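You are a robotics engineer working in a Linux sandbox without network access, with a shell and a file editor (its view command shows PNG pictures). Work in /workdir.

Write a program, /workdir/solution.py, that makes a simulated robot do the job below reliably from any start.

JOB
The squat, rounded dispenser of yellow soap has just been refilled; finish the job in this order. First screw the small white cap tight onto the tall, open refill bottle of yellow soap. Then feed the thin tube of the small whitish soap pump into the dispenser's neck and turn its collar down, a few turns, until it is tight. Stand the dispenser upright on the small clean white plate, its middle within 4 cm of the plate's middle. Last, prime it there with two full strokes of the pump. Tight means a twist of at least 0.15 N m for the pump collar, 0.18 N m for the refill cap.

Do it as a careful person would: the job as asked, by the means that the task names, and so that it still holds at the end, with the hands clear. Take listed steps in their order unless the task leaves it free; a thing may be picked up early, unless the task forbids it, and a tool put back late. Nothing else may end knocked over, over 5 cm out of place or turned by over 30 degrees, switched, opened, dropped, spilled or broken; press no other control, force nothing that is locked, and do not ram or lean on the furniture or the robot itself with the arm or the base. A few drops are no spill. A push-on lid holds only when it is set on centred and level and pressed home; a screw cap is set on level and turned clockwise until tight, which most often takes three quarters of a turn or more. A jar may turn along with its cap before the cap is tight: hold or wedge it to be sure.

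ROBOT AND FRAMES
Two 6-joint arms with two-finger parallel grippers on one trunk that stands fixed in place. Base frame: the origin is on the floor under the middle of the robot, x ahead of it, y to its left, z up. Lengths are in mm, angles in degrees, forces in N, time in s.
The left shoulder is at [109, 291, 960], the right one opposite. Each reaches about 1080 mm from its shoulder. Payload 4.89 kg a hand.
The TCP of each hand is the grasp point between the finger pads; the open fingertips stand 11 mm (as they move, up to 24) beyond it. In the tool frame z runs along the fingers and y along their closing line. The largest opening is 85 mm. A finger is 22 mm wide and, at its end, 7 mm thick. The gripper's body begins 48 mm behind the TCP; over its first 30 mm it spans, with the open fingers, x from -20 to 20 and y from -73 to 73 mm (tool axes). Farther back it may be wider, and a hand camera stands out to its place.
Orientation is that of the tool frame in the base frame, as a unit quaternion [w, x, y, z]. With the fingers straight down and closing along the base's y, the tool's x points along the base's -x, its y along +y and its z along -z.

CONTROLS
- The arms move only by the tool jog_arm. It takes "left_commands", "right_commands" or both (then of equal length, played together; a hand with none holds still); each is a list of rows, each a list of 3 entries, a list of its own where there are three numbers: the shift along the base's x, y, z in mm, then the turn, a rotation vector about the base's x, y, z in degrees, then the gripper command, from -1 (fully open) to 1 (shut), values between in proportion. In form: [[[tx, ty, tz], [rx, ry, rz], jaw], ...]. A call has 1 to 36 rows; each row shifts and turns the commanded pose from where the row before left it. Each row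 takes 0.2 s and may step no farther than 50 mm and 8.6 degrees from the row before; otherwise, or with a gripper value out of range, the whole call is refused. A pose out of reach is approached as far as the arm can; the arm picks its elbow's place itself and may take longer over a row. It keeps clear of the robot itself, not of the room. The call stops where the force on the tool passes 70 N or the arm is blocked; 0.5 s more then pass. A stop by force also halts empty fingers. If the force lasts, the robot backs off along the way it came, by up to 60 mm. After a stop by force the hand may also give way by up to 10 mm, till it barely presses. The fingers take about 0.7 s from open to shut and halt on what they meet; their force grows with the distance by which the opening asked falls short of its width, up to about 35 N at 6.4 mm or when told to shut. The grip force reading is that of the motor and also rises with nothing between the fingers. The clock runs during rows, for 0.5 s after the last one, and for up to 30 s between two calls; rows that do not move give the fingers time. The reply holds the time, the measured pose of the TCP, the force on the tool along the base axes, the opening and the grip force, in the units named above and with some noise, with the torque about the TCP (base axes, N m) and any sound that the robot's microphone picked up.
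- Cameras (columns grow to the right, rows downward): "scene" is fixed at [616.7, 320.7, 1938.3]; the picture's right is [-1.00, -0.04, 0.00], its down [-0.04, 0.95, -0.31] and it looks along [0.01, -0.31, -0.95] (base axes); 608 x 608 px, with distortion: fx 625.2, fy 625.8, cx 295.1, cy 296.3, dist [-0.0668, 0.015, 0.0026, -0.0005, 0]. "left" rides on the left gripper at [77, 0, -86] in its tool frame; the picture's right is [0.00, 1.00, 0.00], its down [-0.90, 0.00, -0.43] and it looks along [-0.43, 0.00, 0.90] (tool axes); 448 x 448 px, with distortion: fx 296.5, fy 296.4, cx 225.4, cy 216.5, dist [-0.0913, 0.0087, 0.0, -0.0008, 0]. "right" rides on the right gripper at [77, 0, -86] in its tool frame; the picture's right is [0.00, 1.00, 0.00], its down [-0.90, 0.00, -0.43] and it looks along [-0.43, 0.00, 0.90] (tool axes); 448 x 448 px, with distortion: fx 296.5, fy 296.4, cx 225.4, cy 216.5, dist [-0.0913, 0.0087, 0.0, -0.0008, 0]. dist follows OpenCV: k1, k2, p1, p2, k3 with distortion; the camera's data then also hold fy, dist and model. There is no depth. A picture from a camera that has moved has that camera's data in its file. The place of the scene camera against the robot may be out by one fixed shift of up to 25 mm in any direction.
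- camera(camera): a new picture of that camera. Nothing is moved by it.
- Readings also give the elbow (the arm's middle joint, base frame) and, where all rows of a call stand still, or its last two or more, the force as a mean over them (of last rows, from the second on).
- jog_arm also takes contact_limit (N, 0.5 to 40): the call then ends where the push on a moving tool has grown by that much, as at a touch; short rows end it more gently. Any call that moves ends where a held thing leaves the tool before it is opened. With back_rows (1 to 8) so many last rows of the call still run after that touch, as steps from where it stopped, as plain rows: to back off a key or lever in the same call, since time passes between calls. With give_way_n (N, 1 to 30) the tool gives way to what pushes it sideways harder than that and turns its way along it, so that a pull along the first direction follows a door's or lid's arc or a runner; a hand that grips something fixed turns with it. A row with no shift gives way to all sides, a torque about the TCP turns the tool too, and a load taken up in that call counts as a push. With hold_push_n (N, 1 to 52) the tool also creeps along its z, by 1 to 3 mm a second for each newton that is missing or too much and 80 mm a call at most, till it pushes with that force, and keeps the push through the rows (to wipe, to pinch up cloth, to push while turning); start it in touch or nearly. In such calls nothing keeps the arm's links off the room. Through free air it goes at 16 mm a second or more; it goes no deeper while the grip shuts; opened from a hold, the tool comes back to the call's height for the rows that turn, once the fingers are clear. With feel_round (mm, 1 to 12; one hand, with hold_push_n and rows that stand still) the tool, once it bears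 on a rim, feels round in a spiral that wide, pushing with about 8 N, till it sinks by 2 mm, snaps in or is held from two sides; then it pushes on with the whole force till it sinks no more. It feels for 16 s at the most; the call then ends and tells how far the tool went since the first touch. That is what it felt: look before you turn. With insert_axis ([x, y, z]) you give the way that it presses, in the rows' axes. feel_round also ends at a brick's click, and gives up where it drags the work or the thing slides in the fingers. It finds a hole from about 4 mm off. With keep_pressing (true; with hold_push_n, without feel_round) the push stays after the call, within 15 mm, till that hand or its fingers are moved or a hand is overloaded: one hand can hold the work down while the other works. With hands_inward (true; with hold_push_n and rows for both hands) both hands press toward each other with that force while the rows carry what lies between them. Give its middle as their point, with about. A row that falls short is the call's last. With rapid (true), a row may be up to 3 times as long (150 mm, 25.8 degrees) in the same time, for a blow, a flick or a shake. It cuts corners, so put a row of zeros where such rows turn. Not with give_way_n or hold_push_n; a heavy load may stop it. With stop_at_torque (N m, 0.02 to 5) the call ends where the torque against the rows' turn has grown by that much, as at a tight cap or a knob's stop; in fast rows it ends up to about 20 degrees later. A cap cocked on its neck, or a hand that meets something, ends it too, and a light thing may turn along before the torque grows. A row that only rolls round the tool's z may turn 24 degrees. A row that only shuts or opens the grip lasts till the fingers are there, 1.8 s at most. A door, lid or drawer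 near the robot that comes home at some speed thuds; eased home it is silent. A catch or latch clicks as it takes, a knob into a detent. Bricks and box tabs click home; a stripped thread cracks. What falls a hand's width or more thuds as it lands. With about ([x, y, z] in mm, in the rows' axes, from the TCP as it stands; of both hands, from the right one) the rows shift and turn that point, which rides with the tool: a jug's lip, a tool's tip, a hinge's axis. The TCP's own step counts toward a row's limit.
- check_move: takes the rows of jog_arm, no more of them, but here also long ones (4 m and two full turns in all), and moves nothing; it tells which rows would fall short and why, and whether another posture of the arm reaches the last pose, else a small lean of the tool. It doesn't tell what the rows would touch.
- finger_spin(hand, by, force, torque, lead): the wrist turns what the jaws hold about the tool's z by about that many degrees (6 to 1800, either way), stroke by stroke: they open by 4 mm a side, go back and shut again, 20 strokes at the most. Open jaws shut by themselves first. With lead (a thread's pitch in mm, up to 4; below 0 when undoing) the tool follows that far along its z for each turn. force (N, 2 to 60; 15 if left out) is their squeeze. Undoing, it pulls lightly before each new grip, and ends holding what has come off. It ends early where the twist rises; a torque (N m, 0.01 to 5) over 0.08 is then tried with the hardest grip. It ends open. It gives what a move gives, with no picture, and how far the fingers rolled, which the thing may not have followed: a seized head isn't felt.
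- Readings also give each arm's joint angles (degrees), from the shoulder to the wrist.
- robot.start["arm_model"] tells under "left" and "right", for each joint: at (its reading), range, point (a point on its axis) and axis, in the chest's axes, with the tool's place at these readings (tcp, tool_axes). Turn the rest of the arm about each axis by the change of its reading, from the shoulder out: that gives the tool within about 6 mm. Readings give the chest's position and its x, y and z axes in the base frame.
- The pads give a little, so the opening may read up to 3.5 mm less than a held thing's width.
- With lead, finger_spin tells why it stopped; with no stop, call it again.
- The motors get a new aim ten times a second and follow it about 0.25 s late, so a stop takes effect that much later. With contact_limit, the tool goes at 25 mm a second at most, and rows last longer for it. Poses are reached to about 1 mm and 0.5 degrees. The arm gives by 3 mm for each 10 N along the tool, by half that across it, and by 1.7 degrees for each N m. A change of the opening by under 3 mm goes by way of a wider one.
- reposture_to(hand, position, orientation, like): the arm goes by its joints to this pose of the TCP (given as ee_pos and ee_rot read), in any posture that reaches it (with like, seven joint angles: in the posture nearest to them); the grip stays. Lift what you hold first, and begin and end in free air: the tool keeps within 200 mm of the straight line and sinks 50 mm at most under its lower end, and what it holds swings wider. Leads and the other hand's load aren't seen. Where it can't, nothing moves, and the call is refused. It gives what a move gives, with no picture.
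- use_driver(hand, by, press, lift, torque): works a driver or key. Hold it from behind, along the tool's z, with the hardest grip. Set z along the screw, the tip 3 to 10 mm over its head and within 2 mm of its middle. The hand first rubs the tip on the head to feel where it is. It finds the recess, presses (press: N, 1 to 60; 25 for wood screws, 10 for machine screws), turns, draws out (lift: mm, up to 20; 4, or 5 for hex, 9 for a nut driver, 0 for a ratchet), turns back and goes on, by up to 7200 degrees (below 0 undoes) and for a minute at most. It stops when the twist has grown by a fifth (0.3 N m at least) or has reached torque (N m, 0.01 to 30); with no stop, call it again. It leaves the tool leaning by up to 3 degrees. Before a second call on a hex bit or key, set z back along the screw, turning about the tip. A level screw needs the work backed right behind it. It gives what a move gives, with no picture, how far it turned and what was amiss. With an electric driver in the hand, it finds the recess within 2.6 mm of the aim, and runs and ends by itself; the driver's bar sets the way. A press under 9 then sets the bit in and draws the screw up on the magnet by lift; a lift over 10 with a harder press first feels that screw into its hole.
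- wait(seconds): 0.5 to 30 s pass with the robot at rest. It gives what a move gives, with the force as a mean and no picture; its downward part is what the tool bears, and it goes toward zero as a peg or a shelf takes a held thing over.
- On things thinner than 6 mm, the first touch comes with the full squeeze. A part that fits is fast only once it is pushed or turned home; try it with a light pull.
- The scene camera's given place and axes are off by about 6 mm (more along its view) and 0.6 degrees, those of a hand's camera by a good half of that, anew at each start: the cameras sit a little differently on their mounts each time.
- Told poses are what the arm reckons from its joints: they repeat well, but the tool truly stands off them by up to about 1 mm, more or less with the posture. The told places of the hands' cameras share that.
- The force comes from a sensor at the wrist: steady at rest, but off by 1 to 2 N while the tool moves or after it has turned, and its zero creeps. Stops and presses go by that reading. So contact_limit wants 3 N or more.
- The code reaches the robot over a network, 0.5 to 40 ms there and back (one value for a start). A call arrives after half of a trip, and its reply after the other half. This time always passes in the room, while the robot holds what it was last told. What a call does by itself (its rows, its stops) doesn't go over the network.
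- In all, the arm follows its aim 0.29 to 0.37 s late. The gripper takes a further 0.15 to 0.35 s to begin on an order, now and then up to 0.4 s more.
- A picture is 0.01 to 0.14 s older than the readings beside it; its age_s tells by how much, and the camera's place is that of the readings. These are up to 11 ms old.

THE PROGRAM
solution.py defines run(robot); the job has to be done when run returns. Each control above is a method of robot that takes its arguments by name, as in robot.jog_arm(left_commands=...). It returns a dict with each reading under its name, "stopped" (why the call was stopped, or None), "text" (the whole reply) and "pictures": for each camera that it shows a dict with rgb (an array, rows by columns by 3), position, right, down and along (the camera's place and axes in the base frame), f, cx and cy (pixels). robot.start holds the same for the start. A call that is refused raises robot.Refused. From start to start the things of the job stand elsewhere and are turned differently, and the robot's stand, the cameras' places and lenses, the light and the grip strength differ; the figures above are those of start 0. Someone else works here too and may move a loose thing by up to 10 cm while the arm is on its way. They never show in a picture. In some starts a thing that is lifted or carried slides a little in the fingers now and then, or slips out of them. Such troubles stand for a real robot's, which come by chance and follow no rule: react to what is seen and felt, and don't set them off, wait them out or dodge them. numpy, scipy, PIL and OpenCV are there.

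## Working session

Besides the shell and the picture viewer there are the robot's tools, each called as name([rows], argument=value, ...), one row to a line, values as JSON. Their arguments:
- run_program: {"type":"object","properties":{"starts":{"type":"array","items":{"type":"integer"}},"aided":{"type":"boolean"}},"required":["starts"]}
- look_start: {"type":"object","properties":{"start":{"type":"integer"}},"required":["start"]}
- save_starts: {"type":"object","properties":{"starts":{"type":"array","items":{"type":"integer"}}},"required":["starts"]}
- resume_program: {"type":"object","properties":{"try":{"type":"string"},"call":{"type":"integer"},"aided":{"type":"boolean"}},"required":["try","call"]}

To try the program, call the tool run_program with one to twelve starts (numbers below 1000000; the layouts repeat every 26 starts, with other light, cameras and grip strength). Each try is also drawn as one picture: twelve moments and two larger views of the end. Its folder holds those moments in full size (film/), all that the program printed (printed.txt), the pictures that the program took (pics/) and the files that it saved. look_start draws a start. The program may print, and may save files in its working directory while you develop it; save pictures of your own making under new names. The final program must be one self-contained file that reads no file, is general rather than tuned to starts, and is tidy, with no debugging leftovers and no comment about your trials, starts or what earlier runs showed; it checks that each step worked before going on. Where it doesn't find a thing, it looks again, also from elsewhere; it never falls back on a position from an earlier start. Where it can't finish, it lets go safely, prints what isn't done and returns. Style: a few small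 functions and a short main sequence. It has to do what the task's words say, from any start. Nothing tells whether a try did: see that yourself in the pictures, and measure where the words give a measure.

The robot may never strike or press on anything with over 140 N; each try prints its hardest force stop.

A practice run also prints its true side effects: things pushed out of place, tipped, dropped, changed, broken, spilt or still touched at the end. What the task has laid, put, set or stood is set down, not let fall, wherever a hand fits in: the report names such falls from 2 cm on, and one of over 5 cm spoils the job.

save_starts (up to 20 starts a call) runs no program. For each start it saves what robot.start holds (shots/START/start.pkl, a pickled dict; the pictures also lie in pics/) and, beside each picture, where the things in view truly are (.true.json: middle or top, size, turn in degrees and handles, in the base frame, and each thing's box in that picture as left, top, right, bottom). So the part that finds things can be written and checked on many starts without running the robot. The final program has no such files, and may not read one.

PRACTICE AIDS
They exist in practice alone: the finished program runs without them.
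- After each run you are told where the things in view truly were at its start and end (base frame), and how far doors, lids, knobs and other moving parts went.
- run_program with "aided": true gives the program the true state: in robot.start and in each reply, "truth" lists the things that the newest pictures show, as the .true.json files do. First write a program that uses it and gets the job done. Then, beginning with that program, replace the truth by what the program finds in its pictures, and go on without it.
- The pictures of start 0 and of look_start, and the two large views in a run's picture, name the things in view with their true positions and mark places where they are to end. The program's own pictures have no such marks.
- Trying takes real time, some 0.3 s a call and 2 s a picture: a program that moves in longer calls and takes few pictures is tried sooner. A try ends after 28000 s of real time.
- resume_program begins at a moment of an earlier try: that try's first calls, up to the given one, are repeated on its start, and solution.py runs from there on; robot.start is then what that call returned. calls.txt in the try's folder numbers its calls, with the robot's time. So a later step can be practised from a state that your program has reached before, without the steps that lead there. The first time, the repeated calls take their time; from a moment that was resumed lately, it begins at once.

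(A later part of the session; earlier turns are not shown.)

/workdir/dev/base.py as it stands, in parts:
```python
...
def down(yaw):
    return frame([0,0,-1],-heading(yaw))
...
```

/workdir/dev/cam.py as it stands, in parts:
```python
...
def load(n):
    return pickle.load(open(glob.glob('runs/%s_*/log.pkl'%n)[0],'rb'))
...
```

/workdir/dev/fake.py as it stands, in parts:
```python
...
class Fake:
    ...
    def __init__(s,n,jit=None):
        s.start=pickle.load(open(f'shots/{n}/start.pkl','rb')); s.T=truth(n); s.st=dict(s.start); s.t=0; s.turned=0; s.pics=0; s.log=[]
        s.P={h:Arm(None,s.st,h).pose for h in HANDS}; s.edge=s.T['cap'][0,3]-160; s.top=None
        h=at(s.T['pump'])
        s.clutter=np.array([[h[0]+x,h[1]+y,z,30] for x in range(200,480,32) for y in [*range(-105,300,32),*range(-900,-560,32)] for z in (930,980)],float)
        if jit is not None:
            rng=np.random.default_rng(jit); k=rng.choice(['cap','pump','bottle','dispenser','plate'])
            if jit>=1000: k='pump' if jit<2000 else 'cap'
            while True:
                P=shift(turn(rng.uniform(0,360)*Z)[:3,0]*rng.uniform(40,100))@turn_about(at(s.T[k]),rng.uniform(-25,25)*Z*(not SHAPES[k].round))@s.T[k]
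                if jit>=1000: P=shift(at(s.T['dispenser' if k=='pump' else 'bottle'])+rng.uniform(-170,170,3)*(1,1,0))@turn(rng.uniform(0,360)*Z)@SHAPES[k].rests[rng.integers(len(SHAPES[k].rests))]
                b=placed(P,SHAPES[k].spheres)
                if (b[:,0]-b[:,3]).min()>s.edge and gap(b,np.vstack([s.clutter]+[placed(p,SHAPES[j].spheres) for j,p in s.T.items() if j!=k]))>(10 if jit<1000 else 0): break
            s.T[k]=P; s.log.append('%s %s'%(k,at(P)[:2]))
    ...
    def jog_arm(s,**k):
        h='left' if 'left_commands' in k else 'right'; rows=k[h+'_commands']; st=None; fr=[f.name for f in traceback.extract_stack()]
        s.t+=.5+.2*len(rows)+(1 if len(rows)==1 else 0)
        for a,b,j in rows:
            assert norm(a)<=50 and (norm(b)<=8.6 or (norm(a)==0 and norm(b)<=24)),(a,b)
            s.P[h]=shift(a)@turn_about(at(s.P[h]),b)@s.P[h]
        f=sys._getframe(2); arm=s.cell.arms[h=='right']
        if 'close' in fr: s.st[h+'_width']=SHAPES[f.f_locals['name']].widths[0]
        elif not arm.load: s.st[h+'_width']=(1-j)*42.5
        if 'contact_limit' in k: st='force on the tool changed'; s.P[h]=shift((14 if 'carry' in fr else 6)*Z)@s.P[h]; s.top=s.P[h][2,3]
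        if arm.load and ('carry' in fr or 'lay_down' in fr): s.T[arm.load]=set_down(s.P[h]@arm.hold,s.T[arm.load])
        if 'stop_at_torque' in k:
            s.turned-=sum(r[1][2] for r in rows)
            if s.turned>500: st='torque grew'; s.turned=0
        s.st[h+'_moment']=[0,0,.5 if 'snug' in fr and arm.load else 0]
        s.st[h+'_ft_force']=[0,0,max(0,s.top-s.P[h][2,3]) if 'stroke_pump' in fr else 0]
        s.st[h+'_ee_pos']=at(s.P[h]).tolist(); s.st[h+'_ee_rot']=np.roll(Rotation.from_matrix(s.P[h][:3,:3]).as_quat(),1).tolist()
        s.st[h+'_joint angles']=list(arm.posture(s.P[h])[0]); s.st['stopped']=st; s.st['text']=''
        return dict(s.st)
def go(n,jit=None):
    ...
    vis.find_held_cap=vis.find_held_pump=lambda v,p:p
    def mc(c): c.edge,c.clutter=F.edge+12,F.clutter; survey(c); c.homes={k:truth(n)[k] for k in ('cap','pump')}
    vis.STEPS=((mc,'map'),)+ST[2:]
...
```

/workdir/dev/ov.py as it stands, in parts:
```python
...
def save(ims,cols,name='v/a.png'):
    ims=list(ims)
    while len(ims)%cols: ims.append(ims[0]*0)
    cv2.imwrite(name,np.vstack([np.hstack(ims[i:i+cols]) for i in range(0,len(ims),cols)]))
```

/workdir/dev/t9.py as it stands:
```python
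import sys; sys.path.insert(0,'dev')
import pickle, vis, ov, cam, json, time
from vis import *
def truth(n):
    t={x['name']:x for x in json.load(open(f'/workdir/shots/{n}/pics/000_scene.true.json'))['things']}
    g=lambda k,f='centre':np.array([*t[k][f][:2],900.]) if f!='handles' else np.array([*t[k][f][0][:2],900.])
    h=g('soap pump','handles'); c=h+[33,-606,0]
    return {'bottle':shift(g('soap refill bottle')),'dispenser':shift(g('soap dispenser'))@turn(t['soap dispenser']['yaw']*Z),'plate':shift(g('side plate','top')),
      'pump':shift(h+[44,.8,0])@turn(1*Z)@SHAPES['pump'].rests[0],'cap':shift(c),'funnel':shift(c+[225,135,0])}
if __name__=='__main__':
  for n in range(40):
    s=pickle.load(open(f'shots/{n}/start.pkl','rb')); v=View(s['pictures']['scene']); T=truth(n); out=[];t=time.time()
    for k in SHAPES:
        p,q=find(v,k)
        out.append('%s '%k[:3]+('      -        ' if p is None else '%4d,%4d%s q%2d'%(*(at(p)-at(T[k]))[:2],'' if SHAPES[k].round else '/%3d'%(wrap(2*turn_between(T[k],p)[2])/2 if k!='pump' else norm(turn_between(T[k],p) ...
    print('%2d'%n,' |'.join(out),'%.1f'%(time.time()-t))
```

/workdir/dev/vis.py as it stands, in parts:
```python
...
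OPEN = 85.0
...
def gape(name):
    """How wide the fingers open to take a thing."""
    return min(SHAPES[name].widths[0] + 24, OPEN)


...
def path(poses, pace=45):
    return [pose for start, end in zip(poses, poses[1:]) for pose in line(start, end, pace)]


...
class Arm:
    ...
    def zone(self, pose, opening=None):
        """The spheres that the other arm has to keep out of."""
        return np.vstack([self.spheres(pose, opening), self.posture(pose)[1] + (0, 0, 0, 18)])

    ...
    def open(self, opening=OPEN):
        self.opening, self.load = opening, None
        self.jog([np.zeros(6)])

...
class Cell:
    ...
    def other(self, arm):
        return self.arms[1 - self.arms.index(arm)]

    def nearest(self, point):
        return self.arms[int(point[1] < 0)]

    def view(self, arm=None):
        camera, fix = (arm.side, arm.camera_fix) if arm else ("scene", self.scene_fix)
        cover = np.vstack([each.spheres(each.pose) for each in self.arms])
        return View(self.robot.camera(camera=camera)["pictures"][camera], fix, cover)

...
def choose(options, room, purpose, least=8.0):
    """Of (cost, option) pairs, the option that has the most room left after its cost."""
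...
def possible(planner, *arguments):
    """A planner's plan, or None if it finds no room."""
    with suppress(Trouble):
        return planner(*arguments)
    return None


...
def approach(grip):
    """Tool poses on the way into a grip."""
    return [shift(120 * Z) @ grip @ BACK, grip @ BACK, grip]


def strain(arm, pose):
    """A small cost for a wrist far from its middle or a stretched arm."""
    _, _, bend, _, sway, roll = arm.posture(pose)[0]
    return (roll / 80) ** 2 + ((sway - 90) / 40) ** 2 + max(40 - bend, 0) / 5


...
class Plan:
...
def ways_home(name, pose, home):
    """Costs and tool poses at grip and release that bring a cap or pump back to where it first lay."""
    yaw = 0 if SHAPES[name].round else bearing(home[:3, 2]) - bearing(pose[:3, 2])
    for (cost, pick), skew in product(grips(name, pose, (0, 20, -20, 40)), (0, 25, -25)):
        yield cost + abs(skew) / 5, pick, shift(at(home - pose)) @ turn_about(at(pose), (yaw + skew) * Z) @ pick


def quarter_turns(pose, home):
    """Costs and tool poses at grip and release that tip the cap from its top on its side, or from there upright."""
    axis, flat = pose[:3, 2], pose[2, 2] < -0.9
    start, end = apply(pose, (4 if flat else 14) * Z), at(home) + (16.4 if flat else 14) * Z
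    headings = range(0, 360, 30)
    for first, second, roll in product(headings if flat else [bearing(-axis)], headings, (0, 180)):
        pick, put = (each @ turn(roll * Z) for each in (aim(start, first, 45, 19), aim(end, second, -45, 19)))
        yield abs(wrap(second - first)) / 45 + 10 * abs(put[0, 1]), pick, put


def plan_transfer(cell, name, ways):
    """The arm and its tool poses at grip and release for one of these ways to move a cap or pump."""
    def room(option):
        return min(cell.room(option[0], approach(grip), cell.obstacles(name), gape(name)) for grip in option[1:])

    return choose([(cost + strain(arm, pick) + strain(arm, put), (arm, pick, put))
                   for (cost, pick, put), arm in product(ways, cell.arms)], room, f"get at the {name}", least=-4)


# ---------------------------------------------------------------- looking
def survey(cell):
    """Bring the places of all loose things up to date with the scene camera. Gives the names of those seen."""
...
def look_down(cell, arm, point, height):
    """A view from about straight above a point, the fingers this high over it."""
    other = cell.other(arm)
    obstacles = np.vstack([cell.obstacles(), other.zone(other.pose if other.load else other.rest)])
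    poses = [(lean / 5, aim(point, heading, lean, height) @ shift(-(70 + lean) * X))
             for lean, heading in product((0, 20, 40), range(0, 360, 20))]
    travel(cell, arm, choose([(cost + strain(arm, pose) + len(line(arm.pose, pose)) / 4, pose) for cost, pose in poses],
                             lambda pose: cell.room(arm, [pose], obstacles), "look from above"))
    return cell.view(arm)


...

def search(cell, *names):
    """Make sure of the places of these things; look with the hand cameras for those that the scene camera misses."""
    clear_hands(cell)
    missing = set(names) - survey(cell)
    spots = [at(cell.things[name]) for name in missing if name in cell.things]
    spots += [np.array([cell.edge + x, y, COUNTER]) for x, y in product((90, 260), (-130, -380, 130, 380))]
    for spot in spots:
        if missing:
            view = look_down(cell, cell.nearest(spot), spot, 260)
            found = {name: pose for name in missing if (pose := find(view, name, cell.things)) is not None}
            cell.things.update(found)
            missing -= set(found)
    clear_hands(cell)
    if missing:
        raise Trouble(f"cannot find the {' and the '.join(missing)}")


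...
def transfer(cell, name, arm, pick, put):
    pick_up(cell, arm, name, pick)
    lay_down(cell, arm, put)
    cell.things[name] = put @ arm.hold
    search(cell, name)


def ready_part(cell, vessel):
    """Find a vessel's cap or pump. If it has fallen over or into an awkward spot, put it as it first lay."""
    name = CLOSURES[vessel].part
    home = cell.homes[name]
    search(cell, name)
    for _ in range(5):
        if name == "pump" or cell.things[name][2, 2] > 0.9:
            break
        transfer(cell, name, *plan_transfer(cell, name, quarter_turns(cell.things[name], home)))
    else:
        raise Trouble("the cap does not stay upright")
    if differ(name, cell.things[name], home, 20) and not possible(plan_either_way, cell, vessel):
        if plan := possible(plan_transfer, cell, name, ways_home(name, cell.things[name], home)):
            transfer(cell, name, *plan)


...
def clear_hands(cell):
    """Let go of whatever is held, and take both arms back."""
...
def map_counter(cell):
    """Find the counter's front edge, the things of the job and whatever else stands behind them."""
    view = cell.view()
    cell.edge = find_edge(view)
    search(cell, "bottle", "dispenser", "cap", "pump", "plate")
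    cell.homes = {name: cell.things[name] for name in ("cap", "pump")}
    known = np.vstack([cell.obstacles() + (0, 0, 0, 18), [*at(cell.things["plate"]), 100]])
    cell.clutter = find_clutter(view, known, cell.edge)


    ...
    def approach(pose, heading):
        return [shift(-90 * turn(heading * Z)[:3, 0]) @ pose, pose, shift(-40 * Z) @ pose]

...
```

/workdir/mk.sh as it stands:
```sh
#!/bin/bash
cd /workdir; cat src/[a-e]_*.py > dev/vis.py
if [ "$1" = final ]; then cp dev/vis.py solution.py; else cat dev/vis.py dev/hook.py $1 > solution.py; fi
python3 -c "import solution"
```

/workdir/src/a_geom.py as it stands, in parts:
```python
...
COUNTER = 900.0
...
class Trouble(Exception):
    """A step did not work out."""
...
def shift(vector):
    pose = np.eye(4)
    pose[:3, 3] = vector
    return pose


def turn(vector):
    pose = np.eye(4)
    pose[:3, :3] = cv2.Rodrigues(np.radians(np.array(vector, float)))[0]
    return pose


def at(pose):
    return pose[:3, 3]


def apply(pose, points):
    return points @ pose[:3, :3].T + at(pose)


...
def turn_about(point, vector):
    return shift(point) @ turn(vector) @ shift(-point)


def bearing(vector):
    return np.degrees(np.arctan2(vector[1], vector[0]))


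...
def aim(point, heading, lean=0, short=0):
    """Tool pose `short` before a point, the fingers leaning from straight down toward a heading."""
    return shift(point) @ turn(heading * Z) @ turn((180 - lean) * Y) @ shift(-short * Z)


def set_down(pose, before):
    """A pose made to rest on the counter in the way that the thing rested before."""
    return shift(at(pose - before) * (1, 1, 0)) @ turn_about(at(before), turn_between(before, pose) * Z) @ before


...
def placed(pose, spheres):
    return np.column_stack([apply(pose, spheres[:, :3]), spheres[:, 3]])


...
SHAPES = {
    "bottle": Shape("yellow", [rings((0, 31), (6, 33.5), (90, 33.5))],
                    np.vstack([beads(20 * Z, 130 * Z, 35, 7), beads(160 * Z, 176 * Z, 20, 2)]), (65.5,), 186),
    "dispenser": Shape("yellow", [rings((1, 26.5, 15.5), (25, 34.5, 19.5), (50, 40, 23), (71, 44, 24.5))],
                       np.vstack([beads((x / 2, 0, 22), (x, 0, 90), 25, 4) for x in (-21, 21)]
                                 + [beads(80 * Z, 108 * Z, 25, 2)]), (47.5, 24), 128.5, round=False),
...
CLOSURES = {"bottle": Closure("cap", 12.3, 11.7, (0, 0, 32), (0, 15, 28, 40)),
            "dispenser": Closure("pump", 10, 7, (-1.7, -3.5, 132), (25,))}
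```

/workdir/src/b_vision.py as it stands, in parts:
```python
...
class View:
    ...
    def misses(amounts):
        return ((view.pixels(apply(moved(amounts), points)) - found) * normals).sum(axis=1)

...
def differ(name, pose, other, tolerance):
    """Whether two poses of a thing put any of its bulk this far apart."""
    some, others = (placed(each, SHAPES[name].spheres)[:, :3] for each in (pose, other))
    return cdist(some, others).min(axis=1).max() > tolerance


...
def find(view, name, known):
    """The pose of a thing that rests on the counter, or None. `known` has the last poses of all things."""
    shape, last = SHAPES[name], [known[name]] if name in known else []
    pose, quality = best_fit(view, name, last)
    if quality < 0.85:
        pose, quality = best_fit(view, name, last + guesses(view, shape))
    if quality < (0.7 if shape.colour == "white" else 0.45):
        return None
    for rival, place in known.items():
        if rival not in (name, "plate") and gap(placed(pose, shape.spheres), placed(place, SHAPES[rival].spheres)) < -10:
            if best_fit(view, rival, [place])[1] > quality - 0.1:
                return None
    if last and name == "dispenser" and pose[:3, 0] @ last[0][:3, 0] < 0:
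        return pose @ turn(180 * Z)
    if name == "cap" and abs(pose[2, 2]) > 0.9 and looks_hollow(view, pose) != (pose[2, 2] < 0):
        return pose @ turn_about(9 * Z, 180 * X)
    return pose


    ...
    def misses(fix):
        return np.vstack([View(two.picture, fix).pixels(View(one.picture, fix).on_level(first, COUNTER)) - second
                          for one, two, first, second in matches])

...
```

View /workdir/v/a.png

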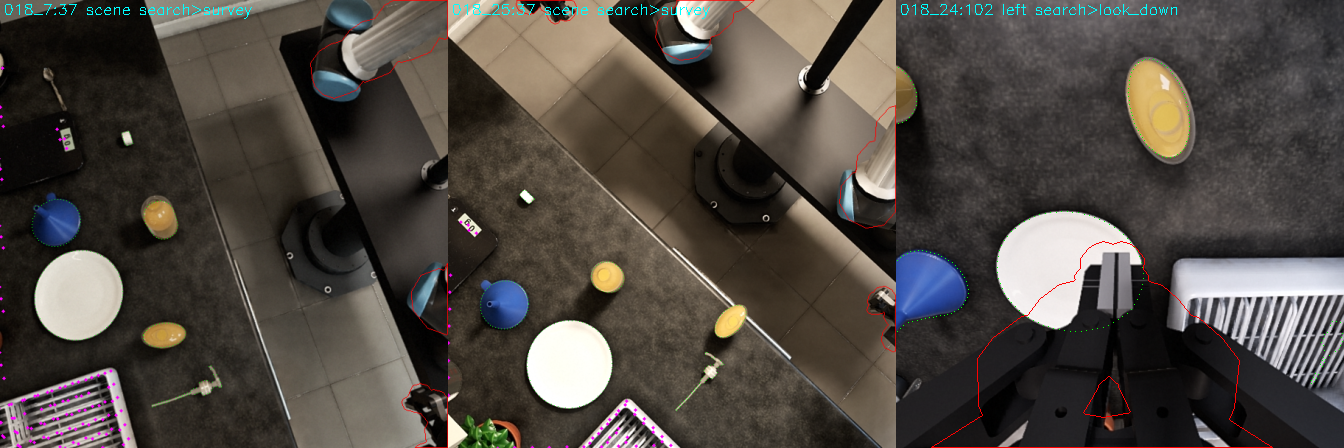

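```bash
cd /workdir && python3 - <<'EOF'
import sys; sys.path.insert(0,'dev'); from ed import *
fun(D,'quarter_turns','''
def quarter_turns(pose, home):
    """Costs and tool poses at grip and release that tip the cap from its top on its side, or from there flat.

    In the first case there is a third pose, the grip for the turn after.
    """
    headings = range(0, 360, 30)
    for heading, roll in product(headings, (np.eye(4), turn(180 * Z))):
        if pose[2, 2] < -0.9:
            put, after = (aim(at(home) + 16.4 * Z, heading, lean, 19) @ roll for lean in (-45, 45))
            yield from ((0, aim(apply(pose, 4 * Z), first, 45, 19) @ roll, put, after) for first in headings)
        else:
            put = aim(at(home) + 14 * Z, heading, -45, 19) @ roll
            for cost, end in ((0, 1), (30, -1)):
                yield cost, aim(apply(pose, (9 + 5 * end) * Z), bearing(-end * pose[:3, 2]), 45, 19) @ roll, put
''')
fun(D,'plan_transfer','''
def plan_transfer(cell, name, ways):
    """The arm and its tool poses at grip and release for one of these ways to move a cap or pump."""
    def room(option):
        return min(cell.room(option[0], approach(grip), cell.obstacles(name), gape(name)) for grip in option[1:])

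    return choose([(cost + sum(strain(arm, pose) for pose in poses), (arm, *poses))
                   for (cost, *poses), arm in product(ways, cell.arms)], room, f"get at the {name}", least=-4)[:3]
''')
sub(B,'if quality < (0.7 if shape.colour == "white" else 0.45):','if quality < (0.8 if shape.colour == "white" else 0.45):')
sub(E,'''    other = cell.other(arm)
    obstacles = np.vstack([cell.obstacles(), other.zone(other.pose if''','''    other, arm.opening = cell.other(arm), OPEN
    obstacles = np.vstack([cell.obstacles(), other.zone(other.pose if''')
fun(E,'survey','''
def locate(cell, view, names):
    """Bring the places of these things up to date. Gives the names of those that the view shows."""
    seen = set()
    for name in names:
        if (pose := find(view, name, cell.things)) is not None:
            seen.add(name)
            cell.things[name] = pose
    return seen
''')
fun(E,'search','''
def search(cell, *names):
    """Look at all loose things with the scene camera, and with the hand cameras for those of these that it misses."""
    clear_hands(cell)
    used = [CLOSURES[vessel].part for vessel in cell.mounted]
    missing = set(names) - locate(cell, cell.view(), [name for name in SHAPES if name not in used])
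    spots = [at(cell.things[name]) for name in missing if name in cell.things]
    spots += [np.array([cell.edge + x, y, COUNTER]) for x, y in product((90, 260), (-130, -380, 130, 380))]
    for spot in spots:
        if missing:
            with suppress(Trouble):
                missing -= locate(cell, look_down(cell, cell.nearest(spot), spot, 260), missing)
    clear_hands(cell)
    if missing:
        raise Trouble(f"cannot find the {' and the '.join(missing)}")
''')
fun(E,'ready_part','''
def right_cap(cell):
    """Turn the cap over, if a close look confirms that its open end is not down."""
    for _ in range(5):
        pose = cell.things["cap"]
        if pose[2, 2] < 0.9:
            locate(cell, look_down(cell, cell.nearest(at(pose)), at(pose), 200), ["cap"])
            clear_hands(cell)
        if cell.things["cap"][2, 2] > 0.9:
            return
        transfer(cell, "cap", *plan_transfer(cell, "cap", quarter_turns(cell.things["cap"], cell.homes["cap"])))
    raise Trouble("the cap does not stay upright")


def ready_part(cell, vessel):
    """Find a vessel's cap or pump. If it has fallen over or into an awkward spot, put it as it first lay."""
    name = CLOSURES[vessel].part
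    search(cell, name)
    if name == "cap":
        right_cap(cell)
    pose, home = cell.things[name], cell.homes[name]
    if differ(name, pose, home, 20) and not possible(plan_either_way, cell, vessel):
        if plan := possible(plan_transfer, cell, name, ways_home(name, pose, home)):
            transfer(cell, name, *plan)
''')
F='dev/fake.py'
sub(F,"survey(c)","search(c)")
sub(F,"if arm.load and ('carry' in fr or 'lay_down' in fr): s.T[arm.load]=set_down(s.P[h]@arm.hold,s.T[arm.load])","if arm.load and ('carry' in fr or 'lay_down' in fr): s.T[arm.load]=set_down(s.P[h]@arm.hold,s.T[arm.load]) if arm.load!='cap' else shift(-6*Z)@s.P[h]@arm.hold")
sub(F,"                b=placed(P","                if jit>=2000 and P[2,2]>.9 and jit%3: P=P@turn_about(9*Z,180*X)\n                b=placed(P")
EOF
./mk.sh; time python3 dev/fake.py 2000 2052 > v/f.txt; grep '!!' v/f.txt | cut -c1-150; awk '{printf "%s/%s ", $4,$8}' v/f.txt; python3 - <<'EOF'
import sys; sys.path.insert(0,'dev')
from t9 import *
ims=[]
for n in (38,9):
    s=pickle.load(open(f'shots/{n}/start.pkl','rb')); ims.append(np.array(s['pictures']['scene']['rgb'])[:,:,::-1].copy())
ov.save(ims,2)
EOF
```

```text
24 2000 sim 33 pics 16 cpu 1.3 cap [ 686. -214.] !!cap_bottle: there is no room to get at the cap !!Not done: screw the cap onto the refill bottle; le
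5 2007 sim 66 pics 19 cpu 9.9 cap [ 585. -137.] !!cap_bottle: there is no room to get at the cap !!Not done: screw the cap onto the refill bottle; lea
9 2011 sim 35 pics 16 cpu 1.5 cap [ 676. -147.] !!cap_bottle: there is no room to get at the cap !!Not done: screw the cap onto the refill bottle; lea
12 2014 sim 37 pics 16 cpu 1.5 cap [714. -55.] !!cap_bottle: there is no room to get at the cap !!Not done: screw the cap onto the refill bottle; leav
15 2017 sim 39 pics 16 cpu 1.5 cap [796. -90.] !!cap_bottle: there is no room to get at the cap !!Not done: screw the cap onto the refill bottle; leav
16 2018 sim 25 pics 16 cpu 10.9 cap [ 507. -254.] !!cap_bottle: there is no room to get at the cap !!Not done: screw the cap onto the refill bottle; l
17 2019 sim 33 pics 16 cpu 1.4 cap [ 672. -228.] !!cap_bottle: there is no room to get at the cap !!Not done: screw the cap onto the refill bottle; le
18 2020 sim 36 pics 16 cpu 1.5 cap [ 654. -137.] !!cap_bottle: there is no room to get at the cap !!Not done: screw the cap onto the refill bottle; le
20 2022 sim 4 pics 11 cpu 37.8 cap [795. -18.] !!cap_bottle: there is no room to turn the cap !!Not done: screw the cap onto the refill bottle; leave 
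24 2026 sim 37 pics 16 cpu 9.9 cap [587. -36.] !!cap_bottle: there is no room to get at the cap !!Not done: screw the cap onto the refill bottle; leav
5 2033 sim 39 pics 16 cpu 9.7 cap [ 799. -316.] !!cap_bottle: there is no room to get at the cap !!Not done: screw the cap onto the refill bottle; lea
14 2042 sim 66 pics 19 cpu 10.1 cap [ 626. -200.] !!cap_bottle: there is no room to get at the cap !!Not done: screw the cap onto the refill bottle; l
16 2044 sim 39 pics 16 cpu 10.3 cap [765. -91.] !!cap_bottle: there is no room to get at the cap !!Not done: screw the cap onto the refill bottle; lea
17 2045 sim 35 pics 16 cpu 1.4 cap [ 731. -323.] !!cap_bottle: there is no room to get at the cap !!Not done: screw the cap onto the refill bottle; le
23 2051 sim 41 pics 16 cpu 1.8 cap [ 792. -113.] !!cap_bottle: there is no room to get at the cap !!Not done: screw the cap onto the refill bottle; le
33/1.3 289/2.4 314/3.2 344/2.2 275/1.2 284/1.3 348/3.5 66/9.9 383/3.1 326/2.0 255/1.1 35/1.5 357/3.0 287/2.1 37/1.5 341/2.3 331/2.3 39/1.5 25/10.9 33/1.4 36/1.5 271/1.2 4/37.8 323/3.2 328/2.0 373/2.7 37/9.9 355/4.0 278/3.0 377/2.2 310/3.1 279/3.0 280/1.4 39/9.7 290/2.3 328/3.3 357/2.3 297/1.4 360/2.7 320/2.1 274/1.4 375/2.6 66/10.1 268/1.8 39/10.3 35/1.4 266/1.5 301/1.7 313/2.8 255/1.2 299/1.6 41/1.8 
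real	1m47.310s
user	3m13.925s
sys	0m0.292s
```

View /workdir/v/a.png

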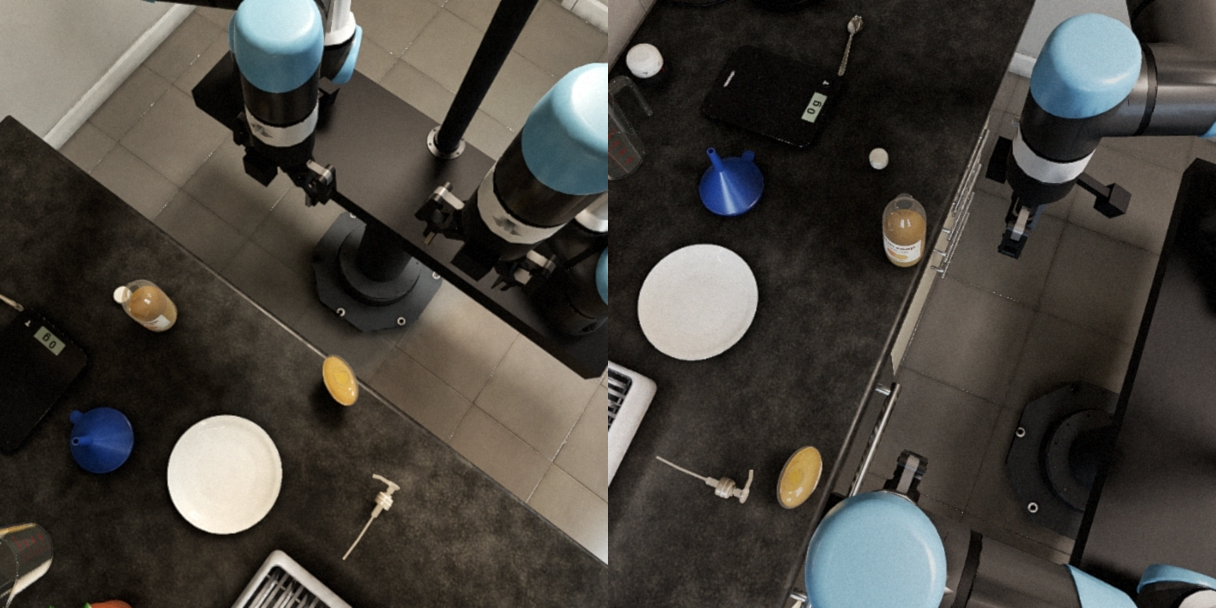

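```bash
cd /workdir && python3 - <<'EOF'
import sys; sys.path.insert(0,'dev'); from ed import *
fun(D,'quarter_turns','''
def quarter_turns(pose, home):
    """Costs and tool poses at grip and release that tip the cap from its top on its side, or from there upright.

    Where it is left on its side, the grip for the next turn is given too.
    """
    def tool(point, toward, lean):
        return aim(point, toward, lean, 19 if lean else 12) @ turn(roll * Z)

    headings, facing = range(0, 360, 30), bearing(-pose[:3, 2])
    for y, heading, roll in product((0, -120, 120), headings, (0, 180)):
        spot = at(home) + (0, y, 16)
        if pose[2, 2] < -0.9:
            for first in headings:
                yield 0, tool(apply(pose, 4 * Z), first, 45), tool(spot, heading, -45), tool(spot, heading, 45)
        else:
            yield 0, tool(apply(pose, 14 * Z), facing, 45), tool(spot - 2 * Z, heading, -45)
            yield 50, tool(apply(pose, 9 * Z), facing, 0), tool(spot, heading, 0), tool(spot, heading, 45)
''')
sub(E,"cell.homes = {name: cell.things[name] for name in (\"cap\", \"pump\")}","cell.homes = {\"cap\": set_down(cell.things[\"cap\"], shift(COUNTER * Z)), \"pump\": cell.things[\"pump\"]}")
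EOF
./mk.sh; time python3 dev/fake.py 2000 2052 > v/f.txt; grep '!!' v/f.txt | cut -c1-150
cat > dev/x2.py <<'EOF'
_PLAN = {177: [('dropat cap',), ('tilt pump', 5.5), ('tilt pump', -11), ('tilt pump', 0), ('slipin pump', (0, 0, 70)), ('rim', 1), ('rim', 0), ('rim', 1)],
         255: [('dropat cap',), ('dropat cap',), ('drop pump', 60, 10)]}
EOF
./mk.sh "dev/faults.py dev/x2.py"
```

```text
4 2006 sim 29 pics 16 cpu 4.6 cap [ 648. -302.] !!cap_bottle: there is no room to get at the cap !!Not done: screw the cap onto the refill bottle; lea
5 2007 sim 37 pics 16 cpu 5.1 cap [ 585. -137.] !!cap_bottle: there is no room to get at the cap !!Not done: screw the cap onto the refill bottle; lea
9 2011 sim 35 pics 16 cpu 4.3 cap [ 676. -147.] !!cap_bottle: there is no room to get at the cap !!Not done: screw the cap onto the refill bottle; lea
15 2017 sim 39 pics 16 cpu 4.8 cap [796. -90.] !!cap_bottle: there is no room to get at the cap !!Not done: screw the cap onto the refill bottle; leav
18 2020 sim 36 pics 16 cpu 4.8 cap [ 654. -137.] !!cap_bottle: there is no room to get at the cap !!Not done: screw the cap onto the refill bottle; le
20 2022 sim 4 pics 11 cpu 39.8 cap [795. -18.] !!cap_bottle: there is no room to turn the cap !!Not done: screw the cap onto the refill bottle; leave 
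1 2029 sim 35 pics 16 cpu 4.4 cap [ 715. -137.] !!cap_bottle: there is no room to get at the cap !!Not done: screw the cap onto the refill bottle; lea
12 2040 sim 310 pics 28 cpu 1.8 cap [ 641. -172.] !!cap_bottle: there is no room to move the right arm dis[246. -64.]/-61(30s)
16 2044 sim 39 pics 16 cpu 23.0 cap [765. -91.] !!cap_bottle: there is no room to get at the cap !!Not done: screw the cap onto the refill bottle; lea
real	1m58.333s
user	3m25.610s
sys	0m0.286s
```

run_program(starts=[7,25], aided=true)

```text
start 7: the program ran to its end; ended at 643 s after 343 calls; force stops 0; side effects: none; picture: runs/019_start7/film.png
truly, at the start (base frame, mm): soap refill bottle middle [663.0, -65.0, 993.0], turned 67.0 degrees; soap dispenser middle [725.0, 177.0, 965.0], turned 167.0 degrees; side plate top [890.0, 30.0, 906.0], turned -90.0 degrees; soap pump middle [653.0, 301.0, 912.0], slid to -0.0 (shut 0.0, open 11.0); pump collar middle [735.0, 308.0, 914.0], turned -89.0 degrees; refill cap middle [680.0, -300.0, 909.0], turned -90.0 degrees
truly, at the end (base frame, mm): soap refill bottle middle [662.0, -67.0, 993.0], turned 66.0 degrees; soap dispenser middle [889.0, 31.0, 972.0], turned 179.0 degrees; side plate top [890.0, 30.0, 906.0], turned -90.0 degrees; soap pump middle [894.0, 28.0, 1062.0], slid to -0.0 (shut 0.0, open 11.0)
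truly, parts that move: soap pump slides from 0 (shut) to 11 (open) mm: -0 at the start, -0 to 11 on the way, -0 at the end; dishwasher program dial turns from 0 (shut) to 240 (open) degrees: 0 at the start, 0 to 0 on the way, 0 at the end; dishwasher power button slides from 0 (shut) to 2 (open) mm: -0 at the start, -0 to -0 on the way, -0 at the end; dishwasher start button slides from 0 (shut) to 2 (open) mm: -0 at the start, -0 to -0 on the way, -0 at the end; kitchen scale tare button slides from 0 (shut) to 2 (open) mm: -0 at the start, -0 to -0 on the way, -0 at the end; kettle switch turns from 0 (shut) to 14 (open) degrees: 0 at the start, 0 to 0 on the way, 0 at the end; top right drawer unit drawer slides from 0 (shut) to 575 (open) mm: 0 at the start, 0 to 0 on the way, 0 at the end; kettle lid turns from 0 (shut) to 82 (open) degrees: -0 at the start, -0 to -0 on the way, -0 at the end
cap_bottle: the cap has slipped
fit_pump: the pump has slipped
stand_on_plate: the dispenser has slid down in the fingers
stand_on_plate: the dispenser has slid down in the fingers
sim time 642.8

start 25: the program ran to its end; ended at 354 s after 209 calls; force stops 0; side effects: soap refill/cap on the floor; soap refill/cap was dropped, not set down; picture: runs/019_start25/film.png
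truly, at the start (base frame, mm): soap refill bottle middle [685.0, -11.0, 993.0], turned 66.0 degrees; soap dispenser middle [566.0, 255.0, 965.0], turned -1.0 degrees; side plate top [893.0, 56.0, 906.0], turned 88.0 degrees; soap pump middle [653.0, 301.0, 912.0], slid to -0.0 (shut 0.0, open 11.0)
truly, at the end (base frame, mm): soap refill bottle middle [685.0, -14.0, 993.0], turned 66.0 degrees; soap dispenser middle [566.0, 255.0, 965.0], turned -1.0 degrees; side plate top [893.0, 56.0, 906.0], turned 88.0 degrees; soap pump middle [653.0, 301.0, 912.0], slid to -0.0 (shut 0.0, open 11.0)
truly, parts that move: soap pump slides from 0 (shut) to 11 (open) mm: -0 at the start, -0 to -0 on the way, -0 at the end; dishwasher program dial turns from 0 (shut) to 240 (open) degrees: 0 at the start, 0 to 0 on the way, 0 at the end; dishwasher power button slides from 0 (shut) to 2 (open) mm: -0 at the start, -0 to -0 on the way, -0 at the end; dishwasher start button slides from 0 (shut) to 2 (open) mm: -0 at the start, -0 to -0 on the way, -0 at the end; kitchen scale tare button slides from 0 (shut) to 2 (open) mm: -0 at the start, -0 to -0 on the way, -0 at the end; kettle switch turns from 0 (shut) to 14 (open) degrees: 0 at the start, 0 to 0 on the way, 0 at the end; dial turns from 0 (shut) to 355 (open) degrees: 0 at the start, 0 to 0 on the way, 0 at the end
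cap_bottle: the cap has slipped
cap_bottle: cannot find the cap
cap_bottle: cannot find the cap
cap_bottle: cannot find the cap
cap_bottle: cannot find the cap
cap_bottle: cannot find the cap
cap_bottle: cannot find the cap
cap_bottle: cannot find the cap
cap_bottle: cannot find the cap
Not done: screw the cap onto the refill bottle; leave the refill bottle in its place; screw the pump into the dispenser; stand the dispenser on the plate; prime the pump with two strokes; leave the dispenser on the plate
sim time 353.8
```

```bash
cd /workdir && ls && cat mk.sh && wc -l src/*.py && cat src/a_geom.py
```

```text
dev
mk.sh
pics
runs
shots
solution.py
src
start0
tr.sh
v
#!/bin/bash
cd /workdir; cat src/[a-e]_*.py > dev/vis.py
if [ "$1" = final ]; then cp dev/vis.py solution.py; else cat dev/vis.py dev/hook.py $1 > solution.py; fi
python3 -c "import solution"
  153 src/a_geom.py
  303 src/b_vision.py
  144 src/c_arm.py
  216 src/d_plan.py
  432 src/e_steps.py
 1248 total
"""Cap the refill bottle, fit the pump to the soap dispenser, stand it on the plate and prime it.

Lengths are in mm, angles in degrees. Poses are 4 x 4 matrices, in the base frame unless said
otherwise. Room is reckoned with spheres, as rows of x, y, z and radius.
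"""
from contextlib import suppress
from copy import copy
from dataclasses import dataclass
from functools import cached_property, lru_cache
from itertools import combinations, product

import cv2
import numpy as np
from numpy.linalg import inv, norm
from scipy.optimize import least_squares
from scipy.spatial.distance import cdist
from scipy.spatial.transform import Rotation

COUNTER = 900.0
PITCH = 3.0  # of both threads
HANDS = ("left", "right")
X, Y, Z = np.eye(3)


class Trouble(Exception):
    """A step did not work out."""


# ---------------------------------------------------------------- geometry

def shift(vector):
    pose = np.eye(4)
    pose[:3, 3] = vector
    return pose


def turn(vector):
    pose = np.eye(4)
    pose[:3, :3] = cv2.Rodrigues(np.radians(np.array(vector, float)))[0]
    return pose


def at(pose):
    return pose[:3, 3]


def apply(pose, points):
    return points @ pose[:3, :3].T + at(pose)


def turn_between(start, end):
    return Rotation.from_matrix(end[:3, :3] @ start[:3, :3].T).as_rotvec(degrees=True)


def turn_about(point, vector):
    return shift(point) @ turn(vector) @ shift(-point)


def bearing(vector):
    return np.degrees(np.arctan2(vector[1], vector[0]))


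def wrap(angle):
    return (angle + 180) % 360 - 180


def aim(point, heading, lean=0, short=0):
    """Tool pose `short` before a point, the fingers leaning from straight down toward a heading."""
    return shift(point) @ turn(heading * Z) @ turn((180 - lean) * Y) @ shift(-short * Z)


def set_down(pose, before):
    """A pose made to rest on the counter in the way that the thing rested before."""
    return shift(at(pose - before) * (1, 1, 0)) @ turn_about(at(before), turn_between(before, pose) * Z) @ before


def beads(start, end, radius, count):
    return np.linspace([*start, radius], [*end, radius], count)


def placed(pose, spheres):
    return np.column_stack([apply(pose, spheres[:, :3]), spheres[:, 3]])


def gap(some, others):
    return (cdist(some[:, :3], others[:, :3]) - some[:, 3:] - others[:, 3]).min()


# ---------------------------------------------------------------- the things

def rings(*sections):
    """Points of a convex part with level oval sections, each (z, radius) or (z, half x, half y)."""
    angle = np.linspace(0, 2 * np.pi, 40, endpoint=False)
    return np.vstack([np.outer(np.cos(angle), half[0] * X) + np.outer(np.sin(angle), half[-1] * Y) + z * Z
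                      for z, *half in sections])


def rods(radius, *corners):
    """Convex parts of a bent rod."""
    ball = radius * rings((-1, 0), (-0.7, 0.7), (0, 1), (0.7, 0.7), (1, 0))[::4]
    return [np.vstack([ball + start, ball + end]) for start, end in zip(corners, corners[1:])]


@dataclass
class Shape:
    """A thing in its own frame: z is its axis, x its long side or nozzle."""
    colour: str
    parts: list                  # convex parts that show this colour
    spheres: np.ndarray
    widths: tuple = ()           # where it is gripped
    top: float = 0
    rests: tuple = (np.eye(4),)  # ways to lie on the counter
    round: bool = True


TUBE_END = np.array([1.7, 3.5, -107])
SHAPES = {
    "bottle": Shape("yellow", [rings((0, 31), (6, 33.5), (90, 33.5))],
                    np.vstack([beads(20 * Z, 130 * Z, 35, 7), beads(160 * Z, 176 * Z, 20, 2)]), (65.5,), 186),
    "dispenser": Shape("yellow", [rings((1, 26.5, 15.5), (25, 34.5, 19.5), (50, 40, 23), (71, 44, 24.5))],
                       np.vstack([beads((x / 2, 0, 22), (x, 0, 90), 25, 4) for x in (-21, 21)]
                                 + [beads(80 * Z, 108 * Z, 25, 2)]), (47.5, 24), 128.5, round=False),
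    "cap": Shape("white", [rings((0, 16.4), (16.5, 16.4), (17.8, 15.5))], beads(9 * Z, 9 * Z, 18, 1), (32.5,), 18,
                 (np.eye(4), shift(16.4 * Z) @ turn(90 * Y))),
    "pump": Shape("white",
                  [rings((1, 13.8), (16, 13.8), (19, 12.4), (23, 8)), rings((23, 5.9), (36, 5.9)),
                   rings((36, 5.9), (40, 11.2), (44, 11.2)), rings((-20, 5.5), (0, 5.5)),
                   *rods(3, (10, 0, 39.5), (26, 0, 38.5), (37, 0, 34.5)),
                   *rods(2, (0, 0, -20), (0, 0, -62), TUBE_END)],
                  np.vstack([beads(8 * Z, 34 * Z, 16, 3), beads(-105 * Z, -15 * Z, 7, 8),
                             beads((20, 0, 39), (33, 0, 36), 6, 2)]), (28,), 44,
                  tuple(shift(14 * Z) @ turn(-90 * Y) @ turn(roll * Z) for roll in (-107, 107)), round=False),
    "plate": Shape("white", [rings((19, 100))],
                   np.insert(rings((5, 86), (-3, 65))[::2], 3, 16, axis=1)),
    "funnel": Shape("blue", [rings((0, 57), (8, 57), (75, 9)), rings((75, 9), (125, 5))],
                    np.array([[0, 0, 0, 62], [0, 0, 45, 32], [0, 0, 85, 16], [0, 0, 115, 14]], float)),
}


@dataclass
class Closure:
    """What is screwed onto a vessel."""
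    part: str
    mouth: float  # the radius of the vessel's opening
    depth: float  # how far it sinks over the neck before the thread takes it
    hover: tuple  # from there to where its lowest tip is clear over the neck
    leans: tuple  # of the fingers that pick it up


CLOSURES = {"bottle": Closure("cap", 12.3, 11.7, (0, 0, 32), (0, 15, 28, 40)),
            "dispenser": Closure("pump", 10, 7, (-1.7, -3.5, 132), (25,))}
```

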